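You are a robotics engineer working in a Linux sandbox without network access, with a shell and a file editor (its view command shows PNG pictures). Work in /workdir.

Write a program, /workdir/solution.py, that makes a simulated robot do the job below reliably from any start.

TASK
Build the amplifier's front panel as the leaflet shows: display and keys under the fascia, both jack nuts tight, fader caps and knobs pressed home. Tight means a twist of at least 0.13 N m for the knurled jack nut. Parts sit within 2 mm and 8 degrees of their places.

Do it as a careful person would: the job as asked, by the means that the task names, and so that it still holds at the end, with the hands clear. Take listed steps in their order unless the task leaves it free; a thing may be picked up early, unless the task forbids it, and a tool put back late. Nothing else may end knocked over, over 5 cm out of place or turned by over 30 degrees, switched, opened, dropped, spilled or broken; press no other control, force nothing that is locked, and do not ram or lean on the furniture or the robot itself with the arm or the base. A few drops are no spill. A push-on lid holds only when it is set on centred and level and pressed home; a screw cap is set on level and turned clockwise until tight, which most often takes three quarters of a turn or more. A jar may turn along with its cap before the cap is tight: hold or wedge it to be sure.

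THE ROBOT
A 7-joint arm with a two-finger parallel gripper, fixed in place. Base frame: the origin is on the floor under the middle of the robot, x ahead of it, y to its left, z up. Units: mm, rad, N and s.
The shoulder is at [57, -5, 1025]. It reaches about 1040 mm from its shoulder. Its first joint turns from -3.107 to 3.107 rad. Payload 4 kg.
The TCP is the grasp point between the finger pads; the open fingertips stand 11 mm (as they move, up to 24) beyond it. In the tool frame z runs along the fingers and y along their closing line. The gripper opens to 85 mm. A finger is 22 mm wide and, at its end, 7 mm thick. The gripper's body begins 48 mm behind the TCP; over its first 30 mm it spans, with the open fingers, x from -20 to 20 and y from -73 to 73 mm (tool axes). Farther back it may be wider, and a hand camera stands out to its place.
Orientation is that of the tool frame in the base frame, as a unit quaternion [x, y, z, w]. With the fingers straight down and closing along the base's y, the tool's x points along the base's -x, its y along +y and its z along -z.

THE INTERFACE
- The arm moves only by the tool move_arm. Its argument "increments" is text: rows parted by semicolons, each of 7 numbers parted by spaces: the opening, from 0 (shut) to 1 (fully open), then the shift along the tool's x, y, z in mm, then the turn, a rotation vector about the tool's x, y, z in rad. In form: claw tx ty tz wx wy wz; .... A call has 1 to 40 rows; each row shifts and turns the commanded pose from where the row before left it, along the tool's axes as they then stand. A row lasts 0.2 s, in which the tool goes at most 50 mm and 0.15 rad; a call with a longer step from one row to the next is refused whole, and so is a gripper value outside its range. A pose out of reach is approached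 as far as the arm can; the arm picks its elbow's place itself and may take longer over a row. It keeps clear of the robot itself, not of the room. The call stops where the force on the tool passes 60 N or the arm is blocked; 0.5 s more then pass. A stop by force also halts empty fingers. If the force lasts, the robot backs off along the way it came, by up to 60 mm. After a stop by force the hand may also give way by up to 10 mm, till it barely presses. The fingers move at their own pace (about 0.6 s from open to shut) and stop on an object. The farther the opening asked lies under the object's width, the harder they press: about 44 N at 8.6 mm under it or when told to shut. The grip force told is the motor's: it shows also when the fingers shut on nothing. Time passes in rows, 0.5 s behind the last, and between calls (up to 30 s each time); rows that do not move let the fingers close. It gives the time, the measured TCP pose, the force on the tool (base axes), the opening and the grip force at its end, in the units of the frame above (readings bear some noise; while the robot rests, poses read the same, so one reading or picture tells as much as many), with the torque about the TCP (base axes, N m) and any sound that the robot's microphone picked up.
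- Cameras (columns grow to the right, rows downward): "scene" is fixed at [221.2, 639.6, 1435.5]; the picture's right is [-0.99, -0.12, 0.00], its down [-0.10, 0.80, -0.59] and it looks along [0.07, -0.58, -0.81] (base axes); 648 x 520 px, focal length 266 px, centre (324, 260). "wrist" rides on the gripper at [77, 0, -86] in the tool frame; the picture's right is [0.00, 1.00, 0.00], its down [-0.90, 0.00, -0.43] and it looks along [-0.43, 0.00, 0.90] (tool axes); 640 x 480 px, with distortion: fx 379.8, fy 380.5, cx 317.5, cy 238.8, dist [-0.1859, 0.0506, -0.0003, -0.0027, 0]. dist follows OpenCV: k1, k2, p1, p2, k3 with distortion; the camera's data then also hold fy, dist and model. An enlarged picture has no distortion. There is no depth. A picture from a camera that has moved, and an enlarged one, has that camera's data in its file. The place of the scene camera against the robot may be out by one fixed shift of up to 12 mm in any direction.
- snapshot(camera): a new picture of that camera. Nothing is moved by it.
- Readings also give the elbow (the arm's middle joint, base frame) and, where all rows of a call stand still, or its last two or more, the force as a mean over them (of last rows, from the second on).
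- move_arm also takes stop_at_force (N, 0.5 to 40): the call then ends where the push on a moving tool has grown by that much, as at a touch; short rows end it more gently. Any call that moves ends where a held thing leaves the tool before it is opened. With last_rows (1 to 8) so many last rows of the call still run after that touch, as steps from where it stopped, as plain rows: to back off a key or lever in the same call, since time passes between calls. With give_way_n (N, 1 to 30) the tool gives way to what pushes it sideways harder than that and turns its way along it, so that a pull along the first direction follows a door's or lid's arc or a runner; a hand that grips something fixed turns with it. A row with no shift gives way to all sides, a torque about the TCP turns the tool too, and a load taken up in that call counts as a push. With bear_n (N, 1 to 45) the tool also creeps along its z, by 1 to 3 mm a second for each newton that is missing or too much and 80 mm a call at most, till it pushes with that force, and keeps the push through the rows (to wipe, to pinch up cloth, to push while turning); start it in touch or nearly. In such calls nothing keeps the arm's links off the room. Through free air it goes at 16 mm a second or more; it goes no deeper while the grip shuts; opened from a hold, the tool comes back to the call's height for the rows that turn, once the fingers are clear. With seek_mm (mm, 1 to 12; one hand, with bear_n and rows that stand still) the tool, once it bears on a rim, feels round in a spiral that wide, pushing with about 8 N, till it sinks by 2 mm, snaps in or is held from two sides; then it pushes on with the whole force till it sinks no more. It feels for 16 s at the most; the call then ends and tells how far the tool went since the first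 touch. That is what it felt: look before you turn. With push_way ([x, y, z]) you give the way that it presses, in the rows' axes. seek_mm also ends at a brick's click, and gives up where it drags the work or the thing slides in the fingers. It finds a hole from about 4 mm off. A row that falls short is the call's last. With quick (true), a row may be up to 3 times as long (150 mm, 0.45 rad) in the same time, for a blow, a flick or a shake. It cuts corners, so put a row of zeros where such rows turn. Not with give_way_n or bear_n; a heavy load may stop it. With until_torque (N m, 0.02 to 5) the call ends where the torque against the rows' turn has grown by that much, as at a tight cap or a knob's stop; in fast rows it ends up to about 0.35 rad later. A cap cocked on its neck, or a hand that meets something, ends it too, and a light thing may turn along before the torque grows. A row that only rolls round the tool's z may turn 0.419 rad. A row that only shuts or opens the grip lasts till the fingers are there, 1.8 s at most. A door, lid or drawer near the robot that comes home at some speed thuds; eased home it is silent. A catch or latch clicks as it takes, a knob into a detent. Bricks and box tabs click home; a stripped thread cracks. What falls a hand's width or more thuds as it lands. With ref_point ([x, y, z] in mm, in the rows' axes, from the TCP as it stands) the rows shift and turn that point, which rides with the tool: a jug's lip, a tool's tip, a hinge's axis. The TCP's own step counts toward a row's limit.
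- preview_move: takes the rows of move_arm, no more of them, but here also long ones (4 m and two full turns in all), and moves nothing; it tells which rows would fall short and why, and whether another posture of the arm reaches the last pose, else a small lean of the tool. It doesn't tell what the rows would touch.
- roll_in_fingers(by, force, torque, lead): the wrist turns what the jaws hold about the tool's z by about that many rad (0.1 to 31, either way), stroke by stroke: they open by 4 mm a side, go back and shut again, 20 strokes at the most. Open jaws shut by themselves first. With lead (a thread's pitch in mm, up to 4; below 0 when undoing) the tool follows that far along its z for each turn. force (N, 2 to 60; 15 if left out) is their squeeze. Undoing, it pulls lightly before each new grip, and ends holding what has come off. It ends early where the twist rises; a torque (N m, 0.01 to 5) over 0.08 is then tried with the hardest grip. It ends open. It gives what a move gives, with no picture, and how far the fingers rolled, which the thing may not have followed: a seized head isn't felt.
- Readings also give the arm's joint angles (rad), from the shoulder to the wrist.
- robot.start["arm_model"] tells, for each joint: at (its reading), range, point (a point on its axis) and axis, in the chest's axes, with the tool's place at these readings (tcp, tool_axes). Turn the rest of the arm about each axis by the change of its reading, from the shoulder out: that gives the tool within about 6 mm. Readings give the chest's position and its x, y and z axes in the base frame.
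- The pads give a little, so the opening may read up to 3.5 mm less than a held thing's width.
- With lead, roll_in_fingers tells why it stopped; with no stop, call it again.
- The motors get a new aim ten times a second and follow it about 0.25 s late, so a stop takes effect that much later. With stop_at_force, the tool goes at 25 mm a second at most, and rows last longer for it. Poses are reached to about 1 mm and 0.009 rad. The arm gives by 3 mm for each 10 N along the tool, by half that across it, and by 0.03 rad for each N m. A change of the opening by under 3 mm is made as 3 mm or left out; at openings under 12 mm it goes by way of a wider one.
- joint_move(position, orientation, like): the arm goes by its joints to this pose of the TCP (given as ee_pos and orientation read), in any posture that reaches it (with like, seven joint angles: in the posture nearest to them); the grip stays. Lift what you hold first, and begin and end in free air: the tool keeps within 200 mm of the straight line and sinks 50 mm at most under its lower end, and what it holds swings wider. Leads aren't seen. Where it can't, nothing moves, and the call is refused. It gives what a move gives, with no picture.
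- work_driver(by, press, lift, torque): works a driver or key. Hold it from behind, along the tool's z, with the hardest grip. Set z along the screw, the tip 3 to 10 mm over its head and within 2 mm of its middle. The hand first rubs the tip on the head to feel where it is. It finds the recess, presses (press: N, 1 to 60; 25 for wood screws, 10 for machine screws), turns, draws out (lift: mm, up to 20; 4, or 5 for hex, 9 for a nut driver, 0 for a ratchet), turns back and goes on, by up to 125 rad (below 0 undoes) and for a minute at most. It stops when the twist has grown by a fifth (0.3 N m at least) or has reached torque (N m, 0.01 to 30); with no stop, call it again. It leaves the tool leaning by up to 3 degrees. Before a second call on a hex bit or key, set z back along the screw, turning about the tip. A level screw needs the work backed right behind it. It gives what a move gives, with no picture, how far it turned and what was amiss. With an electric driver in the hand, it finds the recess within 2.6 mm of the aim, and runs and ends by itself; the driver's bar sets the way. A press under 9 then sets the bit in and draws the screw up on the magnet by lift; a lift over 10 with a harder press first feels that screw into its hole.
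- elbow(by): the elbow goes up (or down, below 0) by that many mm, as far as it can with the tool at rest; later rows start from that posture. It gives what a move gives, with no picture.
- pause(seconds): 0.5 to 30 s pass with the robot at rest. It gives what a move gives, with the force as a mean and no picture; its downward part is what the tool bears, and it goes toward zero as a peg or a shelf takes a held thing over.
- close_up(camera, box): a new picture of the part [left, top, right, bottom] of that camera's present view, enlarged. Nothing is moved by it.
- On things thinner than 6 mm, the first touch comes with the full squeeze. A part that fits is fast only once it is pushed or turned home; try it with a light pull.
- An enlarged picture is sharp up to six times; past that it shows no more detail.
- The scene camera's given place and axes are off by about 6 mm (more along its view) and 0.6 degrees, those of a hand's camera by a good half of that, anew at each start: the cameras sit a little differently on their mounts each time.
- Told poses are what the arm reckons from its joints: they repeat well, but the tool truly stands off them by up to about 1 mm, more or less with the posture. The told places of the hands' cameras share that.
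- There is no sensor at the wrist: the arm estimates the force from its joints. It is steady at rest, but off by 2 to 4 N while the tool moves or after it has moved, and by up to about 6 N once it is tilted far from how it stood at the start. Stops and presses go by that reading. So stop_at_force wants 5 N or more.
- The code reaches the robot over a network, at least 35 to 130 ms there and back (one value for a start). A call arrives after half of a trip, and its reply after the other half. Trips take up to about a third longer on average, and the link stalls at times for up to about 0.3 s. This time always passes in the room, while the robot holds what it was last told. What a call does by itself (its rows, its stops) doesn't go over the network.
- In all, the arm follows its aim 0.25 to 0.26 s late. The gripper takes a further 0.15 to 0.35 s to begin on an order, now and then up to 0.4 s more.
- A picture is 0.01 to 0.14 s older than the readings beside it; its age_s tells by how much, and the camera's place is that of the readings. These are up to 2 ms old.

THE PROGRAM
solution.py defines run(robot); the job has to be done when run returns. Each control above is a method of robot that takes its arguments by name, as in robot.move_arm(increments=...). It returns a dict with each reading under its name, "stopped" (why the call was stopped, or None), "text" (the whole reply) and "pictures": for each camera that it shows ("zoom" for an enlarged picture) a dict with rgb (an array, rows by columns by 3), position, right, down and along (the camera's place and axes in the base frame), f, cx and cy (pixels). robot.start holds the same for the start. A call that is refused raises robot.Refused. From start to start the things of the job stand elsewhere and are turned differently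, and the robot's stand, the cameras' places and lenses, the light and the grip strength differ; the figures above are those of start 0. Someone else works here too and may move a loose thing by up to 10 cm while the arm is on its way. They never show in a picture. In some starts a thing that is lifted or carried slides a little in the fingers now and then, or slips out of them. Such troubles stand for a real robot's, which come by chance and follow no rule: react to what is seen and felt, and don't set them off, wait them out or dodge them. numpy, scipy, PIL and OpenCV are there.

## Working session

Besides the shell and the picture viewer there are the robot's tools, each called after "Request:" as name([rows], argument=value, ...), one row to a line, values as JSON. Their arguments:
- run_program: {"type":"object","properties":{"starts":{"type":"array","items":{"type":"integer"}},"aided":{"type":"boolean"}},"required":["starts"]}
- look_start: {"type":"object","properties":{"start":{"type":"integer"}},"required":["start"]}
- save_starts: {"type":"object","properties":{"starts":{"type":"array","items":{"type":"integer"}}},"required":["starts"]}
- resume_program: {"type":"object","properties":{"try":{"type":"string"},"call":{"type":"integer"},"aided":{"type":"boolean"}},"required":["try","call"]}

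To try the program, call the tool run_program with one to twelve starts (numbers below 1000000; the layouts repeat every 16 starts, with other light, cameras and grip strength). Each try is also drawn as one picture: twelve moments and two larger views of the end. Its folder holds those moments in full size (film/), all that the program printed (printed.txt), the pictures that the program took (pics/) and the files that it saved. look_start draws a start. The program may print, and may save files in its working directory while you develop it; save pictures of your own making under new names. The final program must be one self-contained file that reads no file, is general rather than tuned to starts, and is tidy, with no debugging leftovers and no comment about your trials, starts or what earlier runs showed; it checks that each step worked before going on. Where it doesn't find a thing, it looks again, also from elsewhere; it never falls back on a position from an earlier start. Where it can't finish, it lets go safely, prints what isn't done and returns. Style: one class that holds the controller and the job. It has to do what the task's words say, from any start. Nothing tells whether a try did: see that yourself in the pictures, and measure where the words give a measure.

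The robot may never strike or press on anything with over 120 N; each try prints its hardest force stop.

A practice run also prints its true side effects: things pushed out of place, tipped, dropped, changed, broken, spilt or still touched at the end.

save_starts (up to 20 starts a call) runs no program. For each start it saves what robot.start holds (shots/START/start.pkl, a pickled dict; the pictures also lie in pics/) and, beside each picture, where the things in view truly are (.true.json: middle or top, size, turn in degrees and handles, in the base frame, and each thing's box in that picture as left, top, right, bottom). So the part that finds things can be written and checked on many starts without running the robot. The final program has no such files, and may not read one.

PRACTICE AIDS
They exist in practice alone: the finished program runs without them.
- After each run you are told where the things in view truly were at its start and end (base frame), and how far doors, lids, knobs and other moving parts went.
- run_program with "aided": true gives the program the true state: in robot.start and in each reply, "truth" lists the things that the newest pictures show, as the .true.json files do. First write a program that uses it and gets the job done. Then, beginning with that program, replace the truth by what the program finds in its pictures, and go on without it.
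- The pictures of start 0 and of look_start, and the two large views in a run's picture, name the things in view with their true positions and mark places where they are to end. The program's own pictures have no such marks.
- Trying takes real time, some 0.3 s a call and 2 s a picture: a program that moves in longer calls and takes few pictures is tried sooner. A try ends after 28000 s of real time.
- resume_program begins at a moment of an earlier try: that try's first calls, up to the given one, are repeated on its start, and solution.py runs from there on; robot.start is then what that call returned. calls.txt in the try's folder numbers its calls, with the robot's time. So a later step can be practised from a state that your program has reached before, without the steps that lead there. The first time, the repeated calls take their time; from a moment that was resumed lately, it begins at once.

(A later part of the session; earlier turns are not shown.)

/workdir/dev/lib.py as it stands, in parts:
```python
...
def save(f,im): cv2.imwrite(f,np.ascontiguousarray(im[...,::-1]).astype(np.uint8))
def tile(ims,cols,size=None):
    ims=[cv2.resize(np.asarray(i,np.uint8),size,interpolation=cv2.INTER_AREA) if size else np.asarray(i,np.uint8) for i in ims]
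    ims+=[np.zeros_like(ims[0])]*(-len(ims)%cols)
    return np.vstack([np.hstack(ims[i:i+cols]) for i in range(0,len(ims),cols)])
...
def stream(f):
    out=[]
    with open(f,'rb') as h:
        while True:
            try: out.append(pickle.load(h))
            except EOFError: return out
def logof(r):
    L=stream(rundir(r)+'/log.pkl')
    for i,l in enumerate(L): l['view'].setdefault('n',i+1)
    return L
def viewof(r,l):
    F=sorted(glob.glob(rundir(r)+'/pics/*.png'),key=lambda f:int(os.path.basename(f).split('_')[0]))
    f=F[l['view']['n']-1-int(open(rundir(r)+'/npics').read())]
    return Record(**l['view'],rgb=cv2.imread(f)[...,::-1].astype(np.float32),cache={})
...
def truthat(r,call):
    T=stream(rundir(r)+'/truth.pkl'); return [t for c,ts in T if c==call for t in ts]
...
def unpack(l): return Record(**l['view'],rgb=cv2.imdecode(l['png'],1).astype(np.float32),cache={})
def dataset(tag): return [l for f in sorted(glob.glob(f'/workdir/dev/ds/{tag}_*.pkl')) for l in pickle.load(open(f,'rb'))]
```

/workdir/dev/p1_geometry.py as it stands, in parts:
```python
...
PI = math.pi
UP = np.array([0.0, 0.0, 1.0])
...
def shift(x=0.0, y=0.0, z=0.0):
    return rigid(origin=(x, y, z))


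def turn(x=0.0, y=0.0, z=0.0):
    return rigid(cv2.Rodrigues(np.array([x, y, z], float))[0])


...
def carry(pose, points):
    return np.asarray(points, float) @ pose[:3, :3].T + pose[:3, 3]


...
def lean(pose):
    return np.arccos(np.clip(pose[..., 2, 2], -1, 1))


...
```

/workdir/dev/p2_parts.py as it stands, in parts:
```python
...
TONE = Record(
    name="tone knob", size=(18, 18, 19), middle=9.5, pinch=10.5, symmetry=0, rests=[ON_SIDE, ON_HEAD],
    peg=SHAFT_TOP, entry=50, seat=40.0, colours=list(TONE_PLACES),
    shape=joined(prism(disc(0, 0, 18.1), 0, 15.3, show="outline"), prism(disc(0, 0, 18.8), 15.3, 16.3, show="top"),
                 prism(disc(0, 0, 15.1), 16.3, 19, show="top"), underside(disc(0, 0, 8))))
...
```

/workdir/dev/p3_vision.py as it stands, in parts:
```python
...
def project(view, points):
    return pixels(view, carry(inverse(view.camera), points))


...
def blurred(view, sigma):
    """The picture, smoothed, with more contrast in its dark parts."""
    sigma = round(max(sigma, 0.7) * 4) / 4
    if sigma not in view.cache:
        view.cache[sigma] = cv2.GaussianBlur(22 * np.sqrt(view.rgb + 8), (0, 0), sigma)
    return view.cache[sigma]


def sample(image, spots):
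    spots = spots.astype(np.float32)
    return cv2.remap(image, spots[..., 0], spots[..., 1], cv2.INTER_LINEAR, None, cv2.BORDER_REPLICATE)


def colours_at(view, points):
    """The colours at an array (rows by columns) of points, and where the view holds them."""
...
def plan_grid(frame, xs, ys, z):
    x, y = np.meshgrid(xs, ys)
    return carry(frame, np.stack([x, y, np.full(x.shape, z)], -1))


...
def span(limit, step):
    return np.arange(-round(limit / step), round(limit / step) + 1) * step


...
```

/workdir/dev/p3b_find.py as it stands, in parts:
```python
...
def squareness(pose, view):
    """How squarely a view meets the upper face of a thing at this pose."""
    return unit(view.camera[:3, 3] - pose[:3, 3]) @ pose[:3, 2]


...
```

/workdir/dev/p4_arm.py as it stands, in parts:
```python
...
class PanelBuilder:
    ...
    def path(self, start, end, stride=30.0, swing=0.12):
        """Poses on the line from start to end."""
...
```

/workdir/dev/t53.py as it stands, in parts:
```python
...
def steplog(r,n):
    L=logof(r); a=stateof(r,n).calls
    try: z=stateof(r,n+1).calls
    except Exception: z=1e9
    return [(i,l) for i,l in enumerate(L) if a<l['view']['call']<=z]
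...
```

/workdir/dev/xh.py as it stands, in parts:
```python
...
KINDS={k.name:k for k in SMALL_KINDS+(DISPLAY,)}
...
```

```bash
cd /workdir && cat dev/lib.py dev/t53.py dev/t50.py dev/xh.py dev/xf.py dev/xa.py dev/show.py
```

```text
import pickle,json,time,glob,os
exec(compile(''.join(open(_f).read() for _f in sorted(glob.glob('/workdir/dev/p[0-9]*_*.py'))+['/workdir/dev/xh.py']),'all','exec'))
def keep(*a,**k): pass
def note(*a,**k): print(*a,**k)
np.set_printoptions(precision=2, suppress=True, linewidth=200)
def fat(d):
    v=Record(**d); v.rgb=v.rgb.astype(np.float32); v.cache={}
    if v.hand and 'opening' not in d: v.hand=moved(finger_hulls(85,2),v.tool)
    return v
def load(s):
    D=pickle.load(open(f'/workdir/dev/sv/{s}.pkl','rb'))
    D['cal']=[fat(v) for v in D['cal']]; D['views']=[fat(v) for v in D['views']]; D['leaf']=fat(D['leaf']); return D
def draw(v,items,sc=1):
    im=cv2.resize(v.rgb.astype(np.uint8),None,fx=sc,fy=sc,interpolation=cv2.INTER_CUBIC)
    for shape,pose in items:
        e=visible_edges(shape,pose,v)
        for p in project(v,carry(pose,e[:,:3])):
            cv2.circle(im,(int(round((p[0]+.5)*sc*16-8)),int(round((p[1]+.5)*sc*16-8))),14,(255,0,255),-1,cv2.LINE_AA,4)
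    return im
def save(f,im): cv2.imwrite(f,np.ascontiguousarray(im[...,::-1]).astype(np.uint8))
def tile(ims,cols,size=None):
    ims=[cv2.resize(np.asarray(i,np.uint8),size,interpolation=cv2.INTER_AREA) if size else np.asarray(i,np.uint8) for i in ims]
    ims+=[np.zeros_like(ims[0])]*(-len(ims)%cols)
    return np.vstack([np.hstack(ims[i:i+cols]) for i in range(0,len(ims),cols)])
S=np.array([1,1,1,1e3,1e3,1e3])

def fit_dims(make,theta,views,poses,prior=1.0,slack=(1,1,1,.004,.004,.02),reaches=(1.5,1,.7,.5,.5),blockers=None,verbose=True):
    """poses: one per view, each free within slack"""
    theta=np.array(theta,float); th0=theta.copy(); slack=np.array(slack,float)+1e-9; X=np.zeros((len(views),6))
    for reach in reaches:
        sh=make(theta); M=[]
        for i,(v,P,x) in enumerate(zip(views,poses,X)):
            Q=P@motion(x*slack)
            ok=facing(sh.edges,carry(inverse(Q),v.camera[:3,3]))
            pts=carry(Q,sh.edges[:,:3])
            ok&=inside(v,project(v,pts),4)&~hidden(pts,v.camera[:3,3],moved(sh.hulls,Q)+v.hand+(blockers[i] if blockers else []))
            M.append((ok,match_edges(sh.edges[ok],Q,v,reach)))
        J=[]
        for j in range(len(theta)):
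            for d in (1e-3,-1e-3):
                e=make(theta+d*np.eye(len(theta))[j]).edges
                if len(e)==len(sh.edges): break
            J.append((e[:,:3]-sh.edges[:,:3])/d)
        J=np.array(J); n=len(theta)
        def res(z):
            pts=sh.edges[:,:3]+np.tensordot(z[:n]-theta,J,1); out=[]
            for v,P,x,(ok,m) in zip(views,poses,z[n:].reshape(-1,6),M):
                out.append(((project(v,carry(P@motion(x*slack),pts[ok]))-m.target)*m.across).sum(1)/m.scale*np.sqrt(m.weight)/(.3*reach))
            o=np.concatenate(out); o=np.sign(o)*np.sqrt(np.log1p(o*o))
            return np.concatenate([o,(z[:n]-th0)/prior,z[n:]])
        r=least_squares(res,np.r_[theta,X.ravel()],max_nfev=15)
        theta,X=r.x[:n],r.x[n:].reshape(-1,6)
    if verbose: print(theta,'median miss',np.median(abs(r.fun))*.3*reach)
    return theta,[P@motion(x*slack) for P,x in zip(poses,X)]

def rundir(r): return glob.glob(f'/workdir/runs/{r}' if '_' in r else f'/workdir/runs/{r}_*')[0]
def stream(f):
    out=[]
    with open(f,'rb') as h:
        while True:
            try: out.append(pickle.load(h))
            except EOFError: return out
def logof(r):
    L=stream(rundir(r)+'/log.pkl')
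    for i,l in enumerate(L): l['view'].setdefault('n',i+1)
    return L
def viewof(r,l):
    F=sorted(glob.glob(rundir(r)+'/pics/*.png'),key=lambda f:int(os.path.basename(f).split('_')[0]))
    f=F[l['view']['n']-1-int(open(rundir(r)+'/npics').read())]
    return Record(**l['view'],rgb=cv2.imread(f)[...,::-1].astype(np.float32),cache={})
def stateof(r,n): return revive(pickle.load(open(rundir(r)+'/state%d.pkl'%n,'rb')))
def truthat(r,call):
    T=stream(rundir(r)+'/truth.pkl'); return [t for c,ts in T if c==call for t in ts]
def pack(r,l):
    v=viewof(r,l); return {**l,'png':cv2.imencode('.png',v.rgb.astype(np.uint8))[1],'truth':truthat(r,l['view']['call']),'run':r}
def unpack(l): return Record(**l['view'],rgb=cv2.imdecode(l['png'],1).astype(np.float32),cache={})
def dataset(tag): return [l for f in sorted(glob.glob(f'/workdir/dev/ds/{tag}_*.pkl')) for l in pickle.load(open(f,'rb'))]
exec(open('/workdir/dev/lib.py').read())
def steplog(r,n):
    L=logof(r); a=stateof(r,n).calls
    try: z=stateof(r,n+1).calls
    except Exception: z=1e9
    return [(i,l) for i,l in enumerate(L) if a<l['view']['call']<=z]
if __name__=='__main__':
  for s,n in ((1112,17),(1119,8),(1107,0),(1108,17),(1117,2),(1105,6),(1118,6),(1114,10),(1107,13),(1108,13),(1116,0),(1106,4),(1105,2),(1106,5)):
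    print(s,n,' '.join('%d%s'%(i,l['tag'][:2]) for i,l in steplog('030_start%d'%s,n)[:34]))
exec(open('/workdir/dev/lib.py').read())
import sys
COVER=prism(oblong(0, 0, 320, 88), 8, RAIL_TOP + PLATE, show="none")
for r in sys.argv[1:]:
    L=logof(r); st={}
    for n in range(7,18):
        try: st[n]=stateof(r,n)
        except Exception: pass
    print('##',r); A=[];B=[]
    for i,l in enumerate(L):
        if l['tag']=='panel' and 'covered' in l and L[i-1]['tag']=='held':
            n=max(k for k,s in st.items() if s.calls<l['view']['call']); b=st[n]; v=viewof(r,l); P=l['covered']
            h=L[i-1]; bl=moved(KINDS[h['kind']].shape.hulls,h['pose'])+moved(COVERED_BOARD.hulls[len(BOARD.hulls):],P)
            f=fit(BOARD,P,[v],(0.7,0.7,0,0,0,0),(1.5,1,.7),bl+b.mounted_hulls(P))
            sh=joined(BOARD,*[placed(k.shape,s) for k,s in b.mounted])
            g=fit(sh,P,[v],(0.7,0.7,0,0,0,0),(1.5,1,.7),bl)
            A.append('%d:%.1f,%.1f/%d'%(n,*six_of(inverse(P)@f.pose)[:2],f.count)); B.append('%d:%.1f,%.1f/%d'%(n,*six_of(inverse(P)@g.pose)[:2],g.count))
    print(' '.join(A)); print(' '.join(B))


import pickle,base64,zlib,time
np.set_printoptions(precision=2, suppress=True, linewidth=200)
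S=np.array([1,1,1,1e3,1e3,1e3])
KINDS={k.name:k for k in SMALL_KINDS+(DISPLAY,)}
LOG=[]; CALLS=[0]; PICS=[0]
def note(*a,**k):
    with open('notes.txt','a') as f: print(*a,file=f,**k)
def keep(tag,view,**k):
    d={a:b for a,b in vars(view).items() if a not in('rgb','cache')}
    with open('log.pkl','ab') as f: pickle.dump(dict(tag=tag,view=d,**k),f)
    LOG.append(0)
class Counted:
    def __init__(s,robot): s.r=robot; s.start=robot.start; s.Refused=robot.Refused; s.truth=None
    def __getattr__(s,name):
        def call(**k):
            CALLS[0]+=1; r=getattr(s.r,name)(**k)
            odd=[l for l in r['text'].split('\n') if l.startswith('heard') and l!='heard: snap']
            if r['stopped'] and 'until_torque' not in k or odd: note('  ** call',CALLS[0],name,r['stopped'],*odd,'w',r.get('width'),r.get('ee_pos'))
            if 'joint angles' in r:
                with open('joints.txt','a') as f: print(CALLS[0],r['clock'],'%.0f'%time.time(),*r['joint angles'],*r['ee_pos'],r['width'],*r['force'],file=f)
            if r.get('truth') and r.get('pictures'):
                s.truth=r['truth']
                with open('truth.pkl','ab') as f: pickle.dump((CALLS[0],r['truth']),f)
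            return r
        return call
class Dev(PanelBuilder):
    skip=0; last=99
    def look(self,*a,**k):
        v=PanelBuilder.look(self,*a,**k); v.call=CALLS[0]; PICS[0]+=1; v.n=PICS[0]; open('npics','w').write(str(v.n)); return v
    def show(self,pose): return six_of(inverse(self.panel)@pose)*[1,1,1,57.3,57.3,57.3]
    def stock(self): return ' '.join('%s-%s%s(%.0f,%.0f)%.2f'%(t.colour[:3],t.kind.name[:3],'~'*int(lean(t.pose)>.3),*carry(inverse(self.panel),middle_of(t))[:2],t.merit) for t in self.loose)
    def tell(self,p):
        if p is None: return note('  no plan')
        T=[q@p.grasp.tool for q in (p.start,p.goal)]; g=p.grasp.tool
        note("  plan %.2f"%p.cost,p.grasp.width,"lean %.2f %.2f"%tuple(lean(t@DOWN) for t in T),"roll %.2f %.2f"%tuple(self.posture(t)[6] for t in T),"tip",carry(g,tip_reach(p.grasp.width)*UP),'to',self.show(p.goal)[:3])
    def spy(self):
        self.look(self.tool[:3,3],80)
        if self.robot.truth:
            t=min((t for t in self.robot.truth if 'nut' in t['name']),key=lambda t:np.linalg.norm(t['centre']-self.tool[:3,3]),default=None)
            note('  spy',t and (t['yaw'],t['centre'][2]))
    def prepare(self): self.find_panel(); self.calibrate(); self.earlier=self.survey()
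    def checkpoint(self,left):
        n=len(self.steps())-len(left)
        if n>self.last: raise RuntimeError('END')
        note('==',n,left[0][0],'call',CALLS[0],'log',len(LOG),'t',self.reading['clock'],'cpu %.0f'%time.process_time())
        d={k:v for k,v in vars(self).items() if k not in('robot','reading','lens','loose','mounted','mounts','earlier')}
        d.update(skip=n,calls=CALLS[0],mounts=[self.mount]*30,lens={**vars(self.lens),'rgb':None,'cache':{}},loose=[{**vars(t),'kind':t.kind.name} for t in self.loose],mounted=[(k.name,p) for k,p in self.mounted])
        pickle.dump(d,open('state%d.pkl'%n,'wb'))
def revive(d):
    b=Dev.__new__(Dev); b.failed_grips=[]; vars(b).update(d); CALLS[0]=d['calls']
    b.lens=Record(**d['lens']); b.lens.rgb=np.zeros((480,640,3),np.float32)
    b.loose=[Record(**{**t,'kind':KINDS[t['kind']]}) for t in d['loose']]; b.mounted=[(KINDS[k],p) for k,p in d['mounted']]
    return b
def resumed(robot,state):
    b=revive(pickle.loads(zlib.decompress(base64.b64decode(state)))); b.robot=Counted(robot); b.reading=robot.start; b.fallen=False; b.earlier=b.survey()
    return b
class Clumsy(Dev):
    def slip(self,stations,stride,swing,lo=0.0):
        poses=[self.aim]
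        for s in stations: poses+=self.path(poses[-1],s,stride,swing)
        poses=poses[1:]; k=int(RNG.uniform(lo,.9)*len(poses)); poses=(poses+[poses[-1]]*3)[:k+3]
        self.follow(poses,[0.0]*k+[1.0]*3); note('  !! DROP row',k,self.show(self.tool)[:3])
        self.move(shift(z=30)@self.aim); self.set_opening(0)
    def checkpoint(self,left):
        Dev.checkpoint(self,left); DUE[0]=RNG.random()<{'display':.6,'fascia':.6,'volume knob':.9}.get(left[0][0],.4)
    def carry_fascia(self,*poses):
        if len(poses)>1 and DUE[0]:
            DUE[0]=False; self.move(*[p@inverse(self.load.held) for p in poses[:-1]],stride=15,swing=.08)
            goal=shift(*RNG.uniform(-8,8,2))@poses[-1]@turn(z=RNG.uniform(-.1,.1))
            self.slip([goal@inverse(self.load.held)],15,.08,.4); return False
        return Dev.carry_fascia(self,*poses)
    def bring(self,goal):
        if DUE[0]:
            DUE[0]=False; self.slip(self.way_over(goal@inverse(self.load.held),CLEAR_HEIGHT),30,.12); return False
        return Dev.bring(self,goal)
    def steps(self):
        def safe(f):
            try: f()
            except RuntimeError as e: note('  !! FAILED',e); print('failed:',e); self.put_away()
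        return [(n,functools.partial(safe,f)) if n!='fascia' else (n,f) for n,f in Dev.steps(self)]
DUE=[False]
def run(robot):
    global RNG
    RNG=np.random.default_rng(int(robot.start['pictures']['wrist']['rgb'].sum()))
    Clumsy(Counted(robot)).build()
def run(robot):
    Dev(Counted(robot)).build()
exec(open('/workdir/dev/lib.py').read())
import sys
r=sys.argv[1]; L=logof(r)
if len(sys.argv)==2: print(' '.join('%d:%s@%d'%(i,l['tag'],l['view']['call']) for i,l in enumerate(L))); sys.exit()
ims=[]
for i in sys.argv[2:]:
    if ':' in i: r,i=i.split(':'); L=logof(r)
    l=L[int(i)]; v=viewof(r,l); it=[]
    if 'pose' in l: it.append((KINDS[l['kind']].shape,l['pose']))
    for k,sh in (('board',BOARD),('fascia',FASCIA),('covered',COVERED_BOARD)):
        if k in l: it.append((sh,l[k]))
    im=draw(v,it); cv2.putText(im,i+' '+l['tag'],(5,18),0,.6,(255,255,0),2)
    ims.append(cv2.resize(im,(640,480) if len(sys.argv)<9 else (400,300),interpolation=cv2.INTER_AREA))
save('/tmp/a.png',tile(ims,min(3 if len(ims)<7 else 4,len(ims))))
```

```bash
cd /workdir && for s in 1117 1119 1118 1106; do echo "## $s"; awk '/^== 17/{f=1} f' runs/032_start$s/notes.txt | grep -E "panel|push|held" | head -8 | cut -c1-330; done; python - <<'E'
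exec(open('/workdir/dev/t53.py').read().split("if __name__")[0])
for s in (1117,1119,1118):
    print(s,' '.join('%d%s'%(i,l['tag'][:2]) for i,l in steplog('032_start%d'%s,17)[:60]))
E
```

```text
## 1117
  held 0.59/32 0.59/32 0.61/33 [-0.25  0.07 -0.27  1.72  2.26 -0.1 ]
  panel 0.76 51 [ 0.8   1.01  0.12 -0.46 -0.28  1.42]
  push -0.2,-0.3,17.1 F0,0,0 | 0.0,-0.1,15.8 F-0,-0,1 | 0.0,-0.1,15.8 F-1,-2,5 | 0.1,0.2,15.8 F-1,-2,7 | 0.4,0.4,15.7 F-1,-4,10
  held 0.59/32 0.56/30 0.57/31 [0.03 0.25 0.05 0.13 0.66 0.23]
  panel 0.69 46 [-0.34  0.09  0.05 -0.2  -0.17  0.39]
  push 0.1,0.2,17.7 F0,0,0 | 0.7,0.0,15.8 F0,1,-0 | 0.6,-0.1,15.8 F1,-1,3 | 0.6,0.1,15.8 F0,-2,5 | 0.6,0.1,15.8 F-1,-3,10
  push 0.1,-0.0,16.4 F0,0,0 | 0.3,0.2,15.7 F-1,0,2 | 0.3,0.2,15.7 F-1,-0,4 | 0.3,0.2,15.7 F-1,-2,6 | 0.2,0.1,15.7 F-3,-3,10
  push 0.0,-0.4,17.6 F0,0,0 | -0.0,0.1,15.7 F0,0,1 | -0.0,0.1,15.7 F-0,-1,3 | 0.0,0.1,15.6 F-1,-2,6 | -0.0,0.2,15.6 F-1,-3,9
## 1119
  held 0.43/24 0.43/24 0.68/38 [-0.35  0.02 -0.54  0.32  3.12  1.21]
  push 0.1,-0.2,3.1 F0,0,0 | 0.4,-0.1,1.6 F-0,-1,0 | 0.3,-0.1,0.8 F-1,-1,4 | 0.3,0.1,0.8 F-1,-2,8
  held 0.79/46 0.79/46 0.69/40 [-0.15  0.26 -0.16  0.32 -1.14 -0.18]
  push -0.2,0.1,2.4 F0,0,0 | 0.2,0.5,1.0 F-1,0,1 | 0.1,0.4,1.0 F0,1,4
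  held 0.71/40 0.71/40 0.68/38 [-0.11 -0.18 -0.33 -0.34 -1.44  0.26]
  panel 0.83 77 [ 0.44  0.77  0.29 -0.47 -0.8   0.51]
  push -0.4,-0.2,16.2 F0,0,0 | -0.5,-0.3,14.8 F1,0,1 | -0.5,-0.3,14.8 F0,-1,5 | -0.0,0.4,14.9 F-1,-1,8 | 0.1,0.4,14.9 F-2,-2,10
  held 0.64/36 0.64/36 0.62/35 [ 0.03 -0.02 -0.06 -0.52 -1.05  0.46]
## 1118
  held 0.45/22 0.45/22 0.56/18 [-0.17  0.2  -0.11  0.81  1.82  0.31]
  panel 0.75 47 [ 2.4   1.02 -0.01  0.03 -0.01  0.27]
  push 0.3,-0.0,17.4 F0,0,0 | -0.1,0.2,15.9 F-0,0,0 | 0.0,0.5,14.7 F-0,0,3 | -0.0,0.1,14.7 F0,1,4 | -0.0,0.1,14.7 F0,1,6 | 0.0,0.2,14.7 F-1,-3,11
  held 0.51/25 0.51/25 0.62/20 [ 0.01  0.03  0.02 -0.11  0.26 -0.13]
  panel 0.69 42 [ 0.28 -0.25  0.04  0.   -0.1   0.06]
  push 0.3,0.1,17.6 F0,0,0 | 0.3,0.1,15.9 F-0,-0,0 | 0.1,-0.0,14.8 F1,0,4 | -0.0,-0.1,14.8 F-0,-2,6 | -0.0,-0.1,14.8 F-1,-4,10
  push -0.0,0.3,17.5 F0,0,0 | -0.0,-0.1,15.9 F-0,0,1 | -0.2,-0.0,14.8 F-1,-0,2 | -0.2,-0.0,14.8 F-1,-1,5 | -0.1,0.2,14.8 F-2,-3,8 | -0.0,0.3,14.7 F-2,-2,10
  push 0.1,0.1,17.5 F0,0,0 | 0.1,0.1,16.1 F0,-0,1 | 0.0,-0.7,14.5 F-0,-0,4 | 0.2,-0.0,14.7 F-1,-2,6 | 0.2,-0.0,14.7 F-1,-3,10
## 1106
  held 0.47/25 0.47/25 0.56/29 [-0.09  0.11 -0.2   1.22  0.44 -0.02]
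  panel 0.85 62 [-0.36  1.03  0.17 -0.54 -0.5   2.69]
  push 0.1,-0.2,17.9 F0,0,0 | -0.2,0.0,14.9 F-0,1,0 | 0.2,0.2,12.8 F-2,1,0 | 0.4,0.2,11.3 F-0,-0,-0 | 0.4,0.3,9.4 F-1,0,-2 | 0.1,-0.5,8.7 F-0,-0,-1 | -0.1,-0.2,5.4 F0,-1,-2
  push -0.1,-0.2,5.4 F0,-1,-2 | -0.0,0.1,3.4 F-0,-1,-2 | 0.1,0.0,2.1 F-2,-2,-0 | 0.2,0.2,2.1 F-2,-2,3 | 0.3,0.2,2.0 F-2,-2,3 | 0.3,0.2,2.0 F-3,-3,6 | 0.3,0.1,1.9 F-4,-5,11 | 0.2,0.0,1.8 F-3,-4,15 | 0.2,0.0,1.7 F-3,-4,18
  panel 0.79 46 [-0.24  1.    0.11 -0.66 -0.66  0.17]
  push 0.3,-0.2,8.8 F0,0,0 | 0.3,-0.1,6.6 F-1,1,1 | 0.2,0.2,4.9 F0,1,0 | -1.1,-0.0,3.3 F0,0,1 | 0.2,-0.8,3.1 F1,-1,3 | 0.2,0.0,2.9 F0,-2,6 | 0.2,-0.1,2.8 F-1,-3,10 | 0.2,-0.1,2.8 F-2,-4,15 | 0.1,-0.1,2.7 F-2,-5,18 | 0.0,-0.3,2.6 F-3,-5,23 | -0.1,-0.3,2.5 F-3,-6,28 | -0.1,-0.7,1.9 F-3,-5,30!
  panel 0.80 47 [-0.35  0.79  0.16 -0.73 -0.82 -0.06]
1117 255wi 256cl 257ta 258su 259su 260su 261su 262su 263su 264su 265tu 266tu 267tu 268ta 269he 270pa 271he 272pa 273he 274pa 275he 276wi 277cl 278ta 279he 280pa 281he 282pa 283he 284pa 285he 286wi 287cl 288ta 289he 290pa 291he 292pa 293he 294pa 295he 296wi 297cl 298ta 299he 300pa 301he 302pa 303he 304pa 305he 306wi 307cl 308ta 309he 310pa 311he 312pa 313he 314pa
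1119 215wi 216cl 217ta 218su 219su 220su 221su 222su 223su 224su 225tu 226tu 227tu 228ta 229su 230su 231su 232su 233su 234su 235su 236tu 237tu 238tu 239ta 240he 241wi 242cl 243tu 244tu 245tu 246ta 247he 248wi 249cl 250ta 251he 252pa 253he 254pa 255he 256pa 257he 258wi 259cl 260ta 261he 262pa 263he 264pa 265he 266pa 267he 268wi 269cl 270ta 271he 272pa 273he 274pa
1118 509wi 510cl 511ta 512he 513pa 514he 515pa 516pa 517ch 518pa 519ch
```

```bash
cd /workdir && python dev/show.py 032_start1117 269 270 272 032_start1119:251 252 254; python - <<'E'
exec(open('/workdir/dev/t53.py').read().split("if __name__")[0])
r='032_start1117'
L=logof(r)
for t in truthat(r,L[270]['view']['call']): print(t)
E
```

```text
{'name': 'fascia plate', 'centre': [639.0, 242.0, 802.0], 'size': [320.0, 88.0, 35.0], 'yaw': -49.0, 'tilt': 0, 'foot_top_z': [785.0, 820.0]}
{'name': 'display module', 'centre': [607.0, 312.0, 783.0], 'size': [66.0, 22.0, 17.0], 'yaw': -49.0, 'tilt': 0, 'foot_top_z': [774.0, 791.0]}
{'name': 'key cap', 'centre': [575.0, 350.0, 787.0], 'size': [17.0, 17.0, 18.0], 'yaw': -136.0, 'tilt': 0, 'foot_top_z': [778.0, 796.0]}
{'name': 'key cap', 'centre': [569.0, 289.0, 787.0], 'size': [17.0, 17.0, 18.0], 'yaw': -49.0, 'tilt': 0, 'foot_top_z': [778.0, 796.0]}
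{'name': 'key cap', 'centre': [586.0, 270.0, 787.0], 'size': [17.0, 17.0, 18.0], 'yaw': -49.0, 'tilt': 0, 'foot_top_z': [778.0, 796.0]}
{'name': 'key cap', 'centre': [603.0, 250.0, 787.0], 'size': [17.0, 17.0, 18.0], 'yaw': -140.0, 'tilt': 0, 'foot_top_z': [778.0, 796.0]}
{'name': 'key cap', 'centre': [620.0, 230.0, 787.0], 'size': [17.0, 17.0, 18.0], 'yaw': -140.0, 'tilt': 0, 'foot_top_z': [778.0, 796.0]}
{'name': 'knurled jack nut', 'centre': [698.0, 139.0, 792.0], 'size': [18.0, 18.0, 9.0], 'yaw': 80.0, 'tilt': 0, 'foot_top_z': [788.0, 797.0]}
{'name': 'fader cap', 'centre': [652.0, 254.0, 796.0], 'size': [12.0, 16.0, 14.0], 'yaw': -49.0, 'tilt': 0, 'foot_top_z': [789.0, 803.0]}
{'name': 'fader cap', 'centre': [706.0, 206.0, 796.0], 'size': [12.0, 16.0, 14.0], 'yaw': -50.0, 'tilt': 0, 'foot_top_z': [789.0, 803.0]}
{'name': 'fader cap', 'centre': [664.0, 233.0, 796.0], 'size': [12.0, 16.0, 14.0], 'yaw': -49.0, 'tilt': 0, 'foot_top_z': [789.0, 803.0]}
{'name': 'fader cap', 'centre': [685.0, 219.0, 796.0], 'size': [12.0, 16.0, 14.0], 'yaw': -49.0, 'tilt': 0, 'foot_top_z': [789.0, 803.0]}
{'name': 'fader cap', 'centre': [642.0, 277.0, 796.0], 'size': [12.0, 16.0, 14.0], 'yaw': -49.0, 'tilt': 0, 'foot_top_z': [789.0, 803.0]}
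{'name': 'tone knob', 'centre': [639.0, 207.0, 799.0], 'size': [18.0, 18.0, 19.0], 'yaw': -49.0, 'tilt': 0, 'foot_top_z': [790.0, 809.0]}
{'name': 'tone knob', 'centre': [659.0, 185.0, 799.0], 'size': [18.0, 18.0, 19.0], 'yaw': 69.0, 'tilt': 0, 'foot_top_z': [790.0, 809.0]}
{'name': 'tone knob', 'centre': [678.0, 162.0, 799.0], 'size': [18.0, 18.0, 19.0], 'yaw': -67.0, 'tilt': 0, 'foot_top_z': [790.0, 809.0]}
```

View /tmp/a.png

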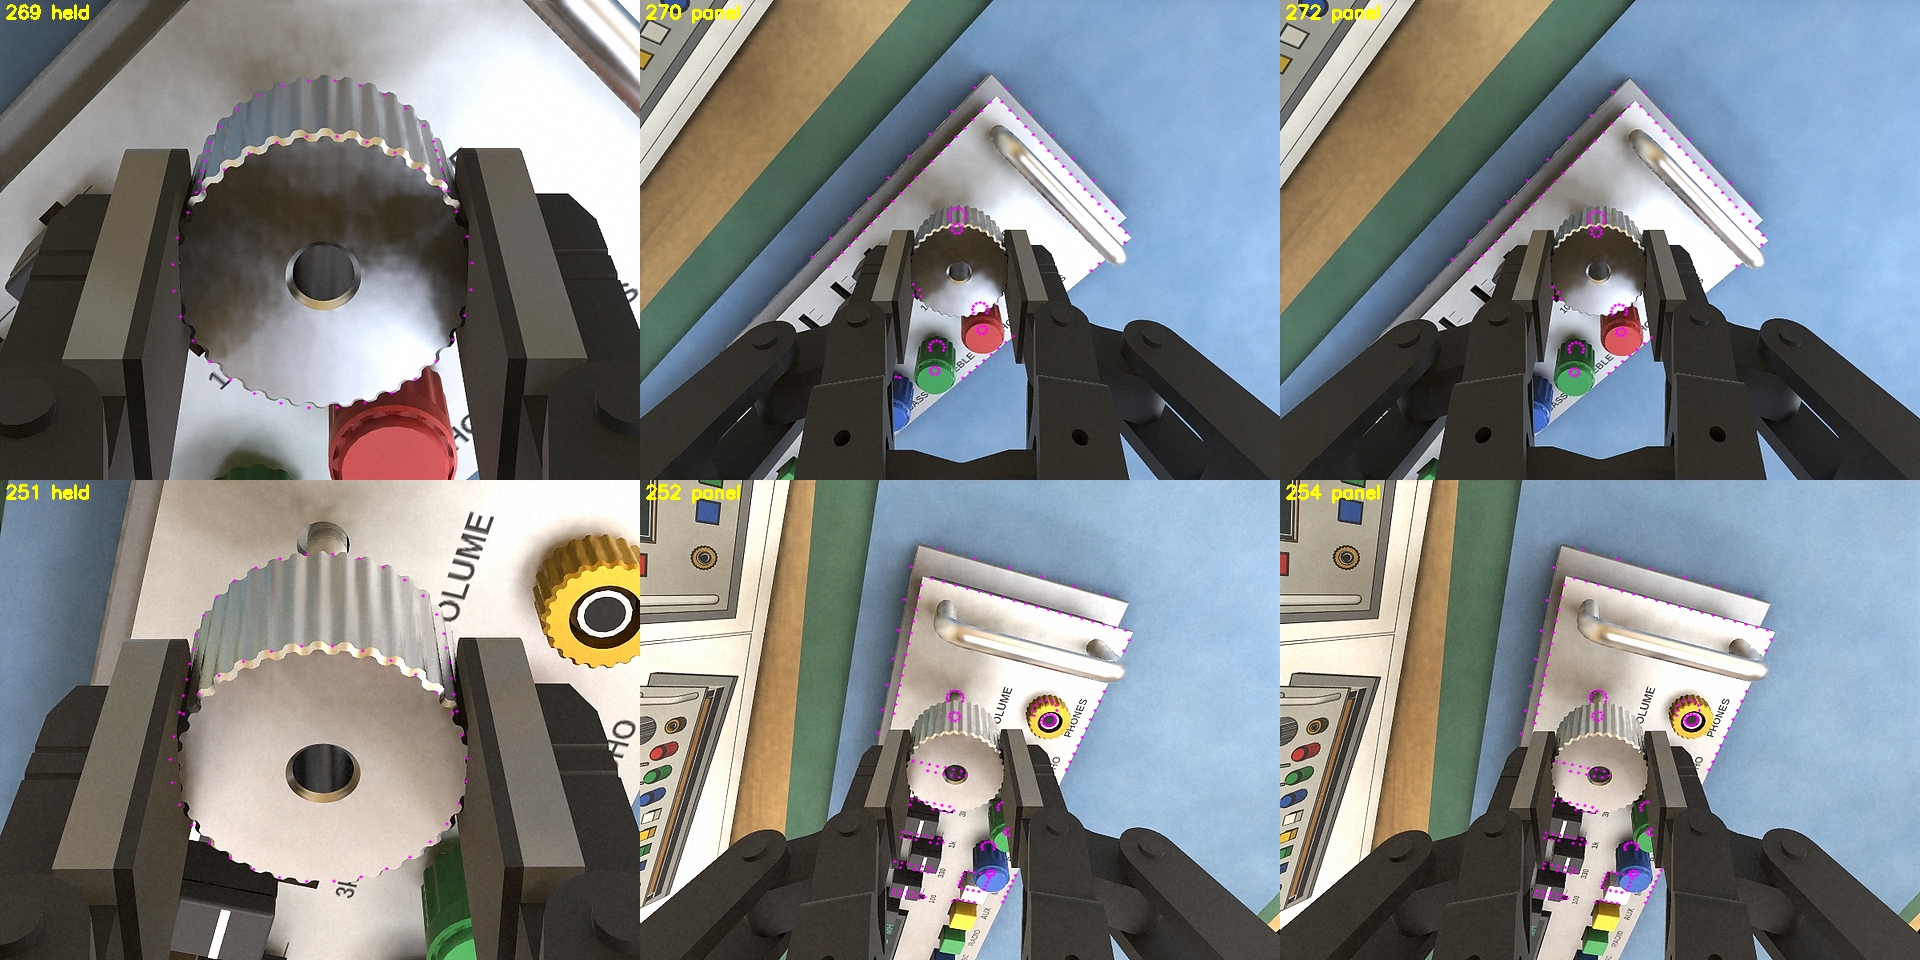

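```bash
cd /workdir && cat dev/harvest.py; ls dev/ds | awk -F_ '{print $1}' | sort | uniq -c; ls runs | awk -F_ '{print $1}' | sort | uniq -c | tr '\n' ' '; df -h /workdir | tail -1; cat > dev/t60.py <<'E'
exec(open('/workdir/dev/lib.py').read())
out=[]
for d in sorted(glob.glob('/workdir/runs/0[23]*_start*')):
    r=os.path.basename(d)
    if not os.path.exists(d+'/log.pkl') or not os.path.exists(d+'/npics') or not os.path.exists(d+'/pics'): continue
    L=logof(r)
    T=stream(d+'/truth.pkl') if os.path.exists(d+'/truth.pkl') else []
    T=dict(T)
    for i,l in enumerate(L):
        if l['tag'] in('tumbled','close') and l.get('kind') in('volume knob','tone knob'):
            k=KINDS[l['kind']]; m=carry(l['pose'],k.middle*UP)
            ts=[t for t in T.get(l['view']['call'],[]) if np.linalg.norm(t['centre']-m)<6]
            if l['tag']=='close' and k is TONE and np.random.rand()<.7: continue
            try: v=viewof(r,l)
            except Exception: continue
            out.append({**l,'png':cv2.imencode('.png',v.rgb.astype(np.uint8))[1],'truth':ts,'run':r,'i':i})
pickle.dump(out,open('/workdir/dev/ds/knobs_0.pkl','wb'))
import collections
print(collections.Counter((l['tag'],l['kind'],round(lean(l['pose'])/PI*2),l['truth'] and (l['truth'][0]['name'],l['truth'][0]['tilt']//30*30) or None) for l in out))
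E
timeout 550 python dev/t60.py
```

```text
exec(open('/workdir/dev/lib.py').read())
import sys
for d in sorted(glob.glob(f'/workdir/runs/{sys.argv[1]}_*')):
    if not os.path.exists(d+"/log.pkl"): continue
    r=os.path.basename(d); L=logof(r)
    for tag in sys.argv[2:] or ('display','held'):
        pickle.dump([pack(r,l) for l in L if l['tag']==tag],open(f'/workdir/dev/ds/{tag}_{r}.pkl','wb'))
     35 check
     50 close
     53 display
     11 fascia
     53 held
      7 lost
     35 panel
     11 seated
     42 survey
     47 take
     12 tumbled
     23 wide
      1 002       1 003       1 004       1 005       1 006       2 007       1 008       8 009       1 010       1 011       1 012       1 013       3 014       1 015       3 016       3 017       1 018       1 019      12 020       1 021      12 022       7 026       1 027      12 028      12 029      12 030      12 031      12 032 /dev/vda        252G   12G   70G  15% /
Counter({('tumbled', 'volume knob', 1, None): 69, ('close', 'tone knob', 0, ('tone knob', 0)): 39, ('close', 'volume knob', 0, ('volume knob', 0)): 31, ('close', 'volume knob', 0, None): 31, ('tumbled', 'tone knob', 1, ('tone knob', 90)): 30, ('tumbled', 'tone knob', 0, ('tone knob', 0)): 27, ('tumbled', 'tone knob', 1, None): 21, ('close', 'volume knob', 0, ('volume knob', 180)): 17, ('tumbled', 'volume knob', 0, None): 15, ('tumbled', 'volume knob', 0, ('volume knob', 0)): 9, ('tumbled', 'volume knob', 1, ('volume knob', 90)): 9, ('close', 'tone knob', 0, None): 7, ('tumbled', 'tone knob', 0, None): 6, ('tumbled', 'tone knob', 1, ('tone knob', 60)): 3, ('tumbled', 'volume knob', 0, ('volume knob', 180)): 3, ('close', 'tone knob', 1, ('tone knob', 90)): 2, ('close', 'volume knob', 1, None): 1})
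```

```bash
cd /workdir && cat > dev/t61.py <<'E'
exec(open('/workdir/dev/lib.py').read())
D=dataset('knobs')
ims=[]
seen=set()
for l in D:
    k=KINDS[l['kind']]; v=unpack(l)
    if l['tag']=='close':
        if (l['run'],l['kind']) in seen: continue
        seen.add((l['run'],l['kind']))
    for end,p in (('T',l['pose']@shift(z=k.size[2])),('U',l['pose']@turn(PI))):
        s=squareness(p,v)
        if s>0.2:
            rgb,cl=colours_at(v,plan_grid(p,span(10,.2),span(10,.2),0))
            im=rgb.astype(np.uint8).copy(); cv2.putText(im,'%s%.1f'%(end,s),(2,12),0,.4,(255,0,255),1)
            ims.append((l['kind'],im))
ims.sort(key=lambda a:a[0])
print(len(ims))
save('/tmp/a.png',tile([i for _,i in ims],22,(80,80)))
E
python dev/t61.py
```

```text
206
```

View /tmp/a.png

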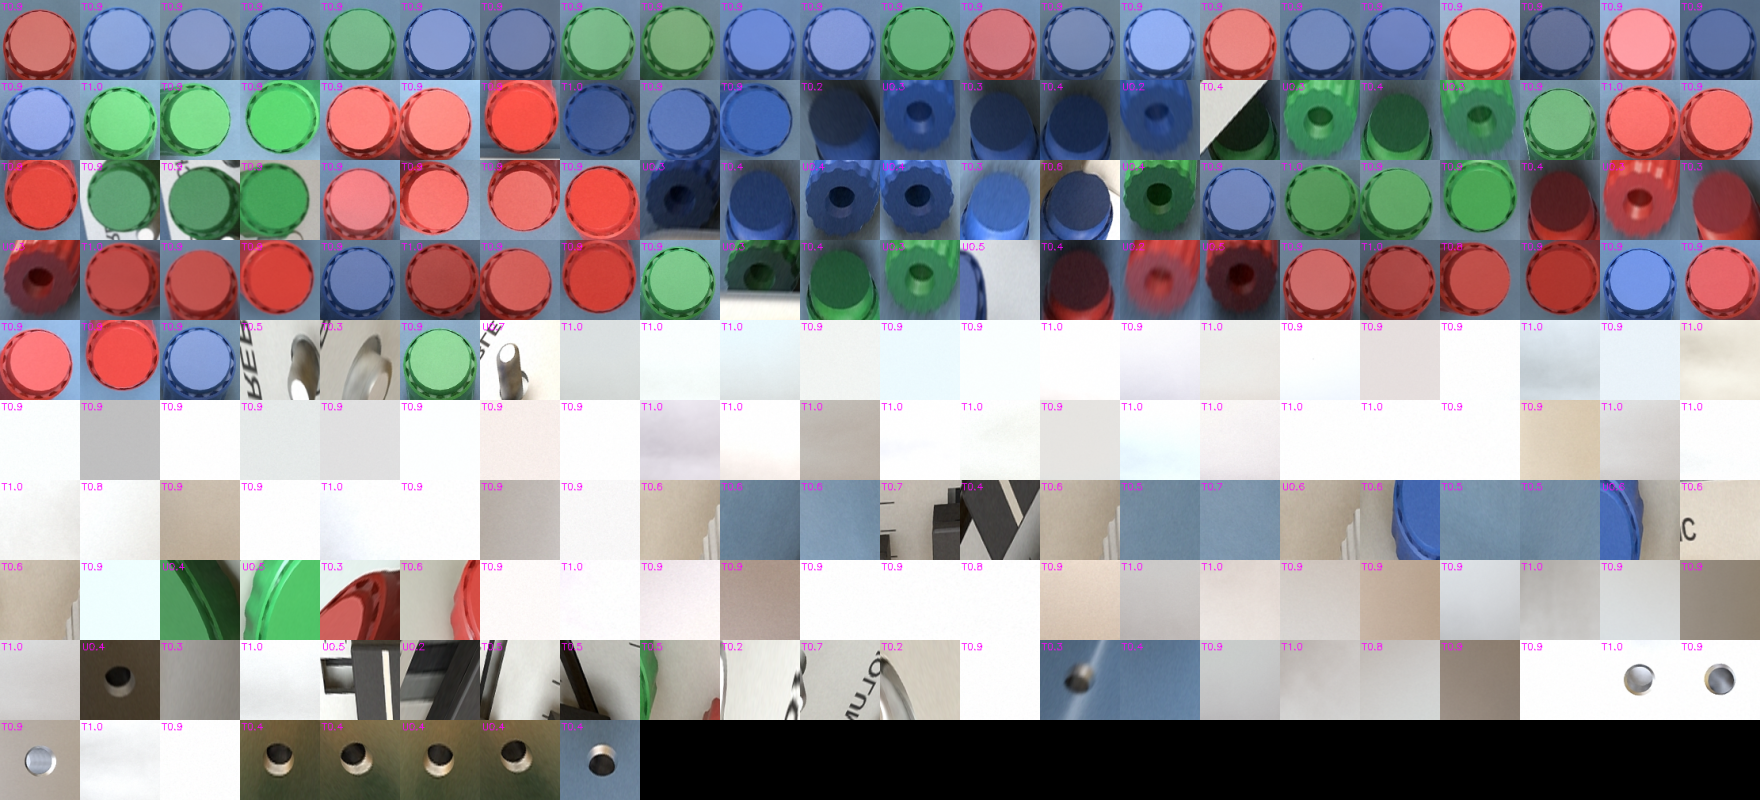

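```bash
cd /workdir && cat > dev/t62.py <<'E'
exec(open('/workdir/dev/lib.py').read())
D=dataset('knobs'); R={}
for l in D:
    k=KINDS[l['kind']]; v=unpack(l)
    if not l['truth']: continue
    for end,p in (('T',l['pose']@shift(z=k.size[2])),('U',l['pose']@turn(PI))):
        s=squareness(p,v)
        if s>0.2:
            spots=project(v,plan_grid(p,span(3.5,.25),span(3.5,.25),0))
            g=sample(blurred(v,1.5),spots).mean(2)
            R.setdefault((l['kind'],end,l['truth'][0]['tilt']//30*30),[]).append('%.1f/%.0f'%(s,g.std()))
for k,v in sorted(R.items()): print(k,' '.join(v))
E
python dev/t62.py
```

```text
('tone knob', 'T', 0) 0.9/1 0.9/1 0.9/1 0.9/1 0.9/1 0.9/0 0.9/0 0.9/1 0.9/0 0.9/1 0.9/2 0.9/1 0.9/0 0.9/0 0.9/1 0.9/1 0.9/1 0.9/2 0.9/1 0.9/1 0.9/0 0.9/1 0.9/1 0.9/1 0.9/1 0.9/1 0.9/2 1.0/2 0.9/1 0.9/1 0.9/1 0.9/1 0.9/1 1.0/3 0.9/1 0.9/1 0.9/1 0.9/1 1.0/2 0.9/1 0.9/1 0.9/1 0.9/1 0.9/1 0.9/1 0.9/1 0.9/1 0.9/1 0.9/1 1.0/2 0.9/1 0.9/1 0.9/1 0.9/1 1.0/2 0.9/1 0.9/1 0.9/2 0.9/0 0.9/1 0.9/1 0.9/1 0.9/1 0.9/1 0.9/2 0.9/1
('tone knob', 'T', 60) 0.6/6
('tone knob', 'T', 90) 0.2/4 0.3/3 0.4/2 0.4/78 0.4/2 0.3/2 0.4/2 0.4/2
('tone knob', 'U', 90) 0.3/23 0.2/15 0.3/26 0.3/19 0.4/31 0.4/32 0.4/33 0.3/35 0.3/25 0.2/12 0.5/25
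('volume knob', 'T', 0) 1.0/1 1.0/2 0.9/0 0.9/0 1.0/0 0.9/0 0.9/0 0.9/0 0.9/0 0.9/0 0.9/1 0.9/0 1.0/0 1.0/0 1.0/2 0.9/0 1.0/1 1.0/0 1.0/0 0.9/0 0.9/1 1.0/2 1.0/0 1.0/2 0.8/2 0.9/2 0.9/0 1.0/1 0.9/0 0.9/1 0.9/1 0.9/0 0.9/0 1.0/2 1.0/4 1.0/2 0.9/0 0.9/1 0.9/0 1.0/2
('volume knob', 'T', 90) 0.3/4 0.3/36 0.4/2
('volume knob', 'T', 180) 0.9/39 0.9/37 0.9/39 0.9/37 0.9/39 0.9/38 0.9/39 1.0/32 0.9/38 0.9/20 0.9/43 0.9/44 0.9/44 0.9/43 0.9/44 0.9/42 0.9/44 0.9/43 0.9/43 0.9/42
('volume knob', 'U', 90) 0.4/43
```

```bash
cd /workdir && awk '/^== 13/{f=1} f' runs/032_start1113/notes.txt | grep -v "  id " | cut -c1-260 | tail -42; tail -32 runs/032_start1113/joints.txt | cut -d' ' -f1,4-14
```

```text
== 13 fader cap 5 call 769 log 171 t 1267.0 cpu 100
  plan 1.79 16 lean 0.35 0.35 roll -1.67 -1.30 tip [-0.68  0.    6.53] to [71.  28.  39.9]
  take 0.84 [-0.42 -0.11  0.01]
  grip 15.9 [-0.62  0.    0.17 -0.   -2.52 -0.  ] [-0.8, -1.4, -0.6]
  ** call 782 move_arm None heard: thud w 85.3 [714.7, 147.3, 873.7]
  !! DROP row 6 [ 56.35 -56.88 125.06]
stock red-ton(239,-136)0.81 gre-ton(289,-76)0.81 bla-fad(61,-92)0.80 sil-vol(243,19)0.66 blu-ton(224,-57)0.61 whi-key(277,110)0.47
  newcomer 0.86 [ 58.5 -91.5]
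  newcomer 0.29 [43.5 18. ]
  newcomer 0.28 [-13.5  22.5]
  posture [-0.5   0.16 -0.78 -0.02  1.36 -0.32 -1.17]
tumbled 0.88 black False [ 61.49 -91.87   0.24  -1.5    0.05 174.87] lean 0.02
  plan 1.83 16 lean 0.33 0.35 roll -0.90 1.84 tip [0.68 0.   6.53] to [71.  28.  39.9]
  take 0.95 [-0.32  0.24  0.02]
  grip 15.9 [ 0.17 -0.    0.62  0.   -1.48 -0.  ] [0.2, 0.9, 0.0]
  astray [ -14.43 -110.7   -26.86  944.42   14.78 2793.88] [0.099, 1.351, 0.433, 0.038, -0.642, 1.976, -0.763]
  posture [ 0.01 -0.01  0.43  0.   -0.43  0.01  0.01]
  astray [ -33.92  -96.55  -88.41  694.46  211.53 2435.73] [0.15, 1.25, 1.117, 0.035, -1.279, 2.0, -0.368]
  held 0.89/74 0.89/74 0.93/77 [-0.22  0.29 -0.29  1.04  0.82 -1.4 ]
  panel 0.85 308 [-0.32  0.83  0.51 -0.02 -1.07  0.06]
  astray [ -36.47  -93.66  -95.89  653.99  219.96 2330.84] [0.168, 1.257, 1.239, 0.04, -1.379, 1.995, -0.258]
  astray [ -33.24  -90.59  -91.43  606.55  225.93 2222.2 ] [0.183, 1.265, 1.335, 0.037, -1.449, 1.99, -0.15]
  astray [ -29.13  -85.83  -84.3   547.33  239.69 2062.52] [0.202, 1.276, 1.456, 0.037, -1.541, 1.976, 0.01]
  astray [ -23.82  -75.68  -71.85  439.43  243.47 1780.25] [0.239, 1.293, 1.587, 0.033, -1.613, 1.946, 0.29]
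  push -2.5,-75.8,88.1 F0,0,0 | -3.0,-72.5,87.1 F0,0,-0 | -4.7,-68.8,86.0 F0,1,-0 | -5.3,-64.5,86.1 F1,0,-0 | -6.0,-61.0,84.9 F1,0,-0 | -6.5,-59.0,84.2 F1,-0,-1 | -7.6,-56.3,83.5 F1,0,-1 | -7.3,-54.0,82.5 F2,0,-0 | -7.8,-51.4,82.1 F1,-1,-1 | -8.2,-49.5,82.2 F2
  astray [ 114.38 -523.48   21.98   29.79  399.74 1735.59] [-1.379, 1.225, -1.501, 2.531, -1.511, -1.054, 2.56]
  held 0.90/75 0.90/75 0.94/78 [ 0.04  0.01 -0.03 -0.42 -0.59 -0.13]
  posture [-0.32  0.22 -1.13 -0.02 -2.2  -3.25  2.7 ]
  held 0.82/68 0.82/68 0.81/67 [-0.04 -0.01  0.03 -0.12  0.71 -0.11]
  push 0.4,-0.6,3.0 F0,0,0 | -0.7,-0.2,1.1 F1,-0,1 | -0.5,-0.1,0.4 F-1,-0,4 | -0.2,-0.2,0.4 F-2,-1,7
  astray [ -60.39    4.89   -0.79   48.48 -142.47  210.73] [0.073, 1.243, -1.752, 0.515, -1.618, -2.049, 3.056]
  posture [-0.21  0.28 -1.75 -0.02 -1.62 -3.8   2.79]
867 0.347 1.353 1.58 0.176 -1.593 1.695 0.33 781.3 201.4 863.5 15.9
868 0.353 1.354 1.58 0.188 -1.592 1.691 0.339 781.5 201.1 861.4 15.9
869 0.36 1.358 1.58 0.204 -1.59 1.689 0.346 781.2 201.7 859.6 15.9
870 0.365 1.36 1.58 0.216 -1.588 1.686 0.353 781.2 201.7 857.1 15.9
871 0.374 1.361 1.58 0.241 -1.585 1.684 0.368 780.7 200.8 856.1 15.9
872 0.382 1.365 1.58 0.253 -1.583 1.681 0.375 780.5 201.9 853.6 15.9
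873 0.377 1.367 1.578 0.244 -1.583 1.679 0.37 781.2 201.4 851.6 15.9
874 0.38 1.37 1.576 0.255 -1.581 1.676 0.377 781.4 201.2 849.5 15.9
875 0.384 1.374 1.576 0.264 -1.581 1.672 0.382 781.4 201.0 847.6 15.9
876 0.391 1.375 1.576 0.276 -1.58 1.67 0.389 781.2 201.5 845.2 15.9
877 0.391 1.377 1.574 0.279 -1.578 1.669 0.391 781.3 201.3 843.9 15.9
878 0.394 1.381 1.574 0.286 -1.578 1.663 0.394 781.5 201.1 841.7 15.9
879 0.833 1.339 1.686 2.026 -1.508 1.593 1.705 513.0 30.4 805.6 15.9
880 -1.237 0.773 -0.986 2.527 -1.408 -0.419 2.403 330.9 -86.5 781.1 15.9
881 -1.379 1.225 -1.501 2.531 -1.511 -1.054 2.56 332.4 -87.1 782.0 15.9
884 -0.115 1.319 -1.129 0.857 -2.192 -1.738 2.731 606.6 109.7 802.3 15.9
885 -0.096 1.138 -1.187 0.75 -2.246 -1.925 2.761 606.3 109.5 939.3 15.9
887 -0.115 1.323 -1.136 0.857 -2.185 -1.742 2.726 606.6 110.2 801.9 15.9
889 -0.112 1.36 -1.126 0.852 -2.175 -1.721 2.73 606.4 110.0 778.8 15.9
890 -0.12 1.353 -1.127 0.867 -2.173 -1.71 2.724 606.7 109.0 780.1 15.9
891 -0.115 1.354 -1.127 0.86 -2.173 -1.712 2.724 607.4 110.5 779.9 15.9
892 -0.12 1.353 -1.127 0.867 -2.173 -1.71 2.724 606.5 109.1 779.9 15.9
893 -0.119 1.356 -1.127 0.869 -2.171 -1.707 2.721 606.0 110.2 778.0 15.9
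894 -0.115 1.356 -1.124 0.871 -2.168 -1.707 2.719 606.2 110.1 777.3 15.9
895 -0.115 1.356 -1.126 0.867 -2.169 -1.707 2.723 606.4 109.8 777.3 15.9
896 -0.115 1.354 -1.124 0.869 -2.168 -1.707 2.719 606.4 109.7 777.3 15.9
897 -0.115 1.354 -1.124 0.869 -2.168 -1.707 2.719 606.4 109.7 777.2 21.3
898 -0.113 1.312 -1.14 0.853 -2.187 -1.756 2.723 606.2 110.3 809.8 21.3
899 0.073 1.243 -1.752 0.515 -1.618 -2.049 3.056 660.6 173.6 979.5 21.3
900 0.075 1.239 -1.751 0.51 -1.618 -2.051 3.06 660.4 173.7 981.0 21.3
901 0.326 0.995 -0.012 0.464 0.014 1.644 0.433 701.0 219.0 980.5 21.3
902 0.326 0.995 -0.012 0.464 0.012 1.644 0.433 701.1 219.0 980.5 21.3
```

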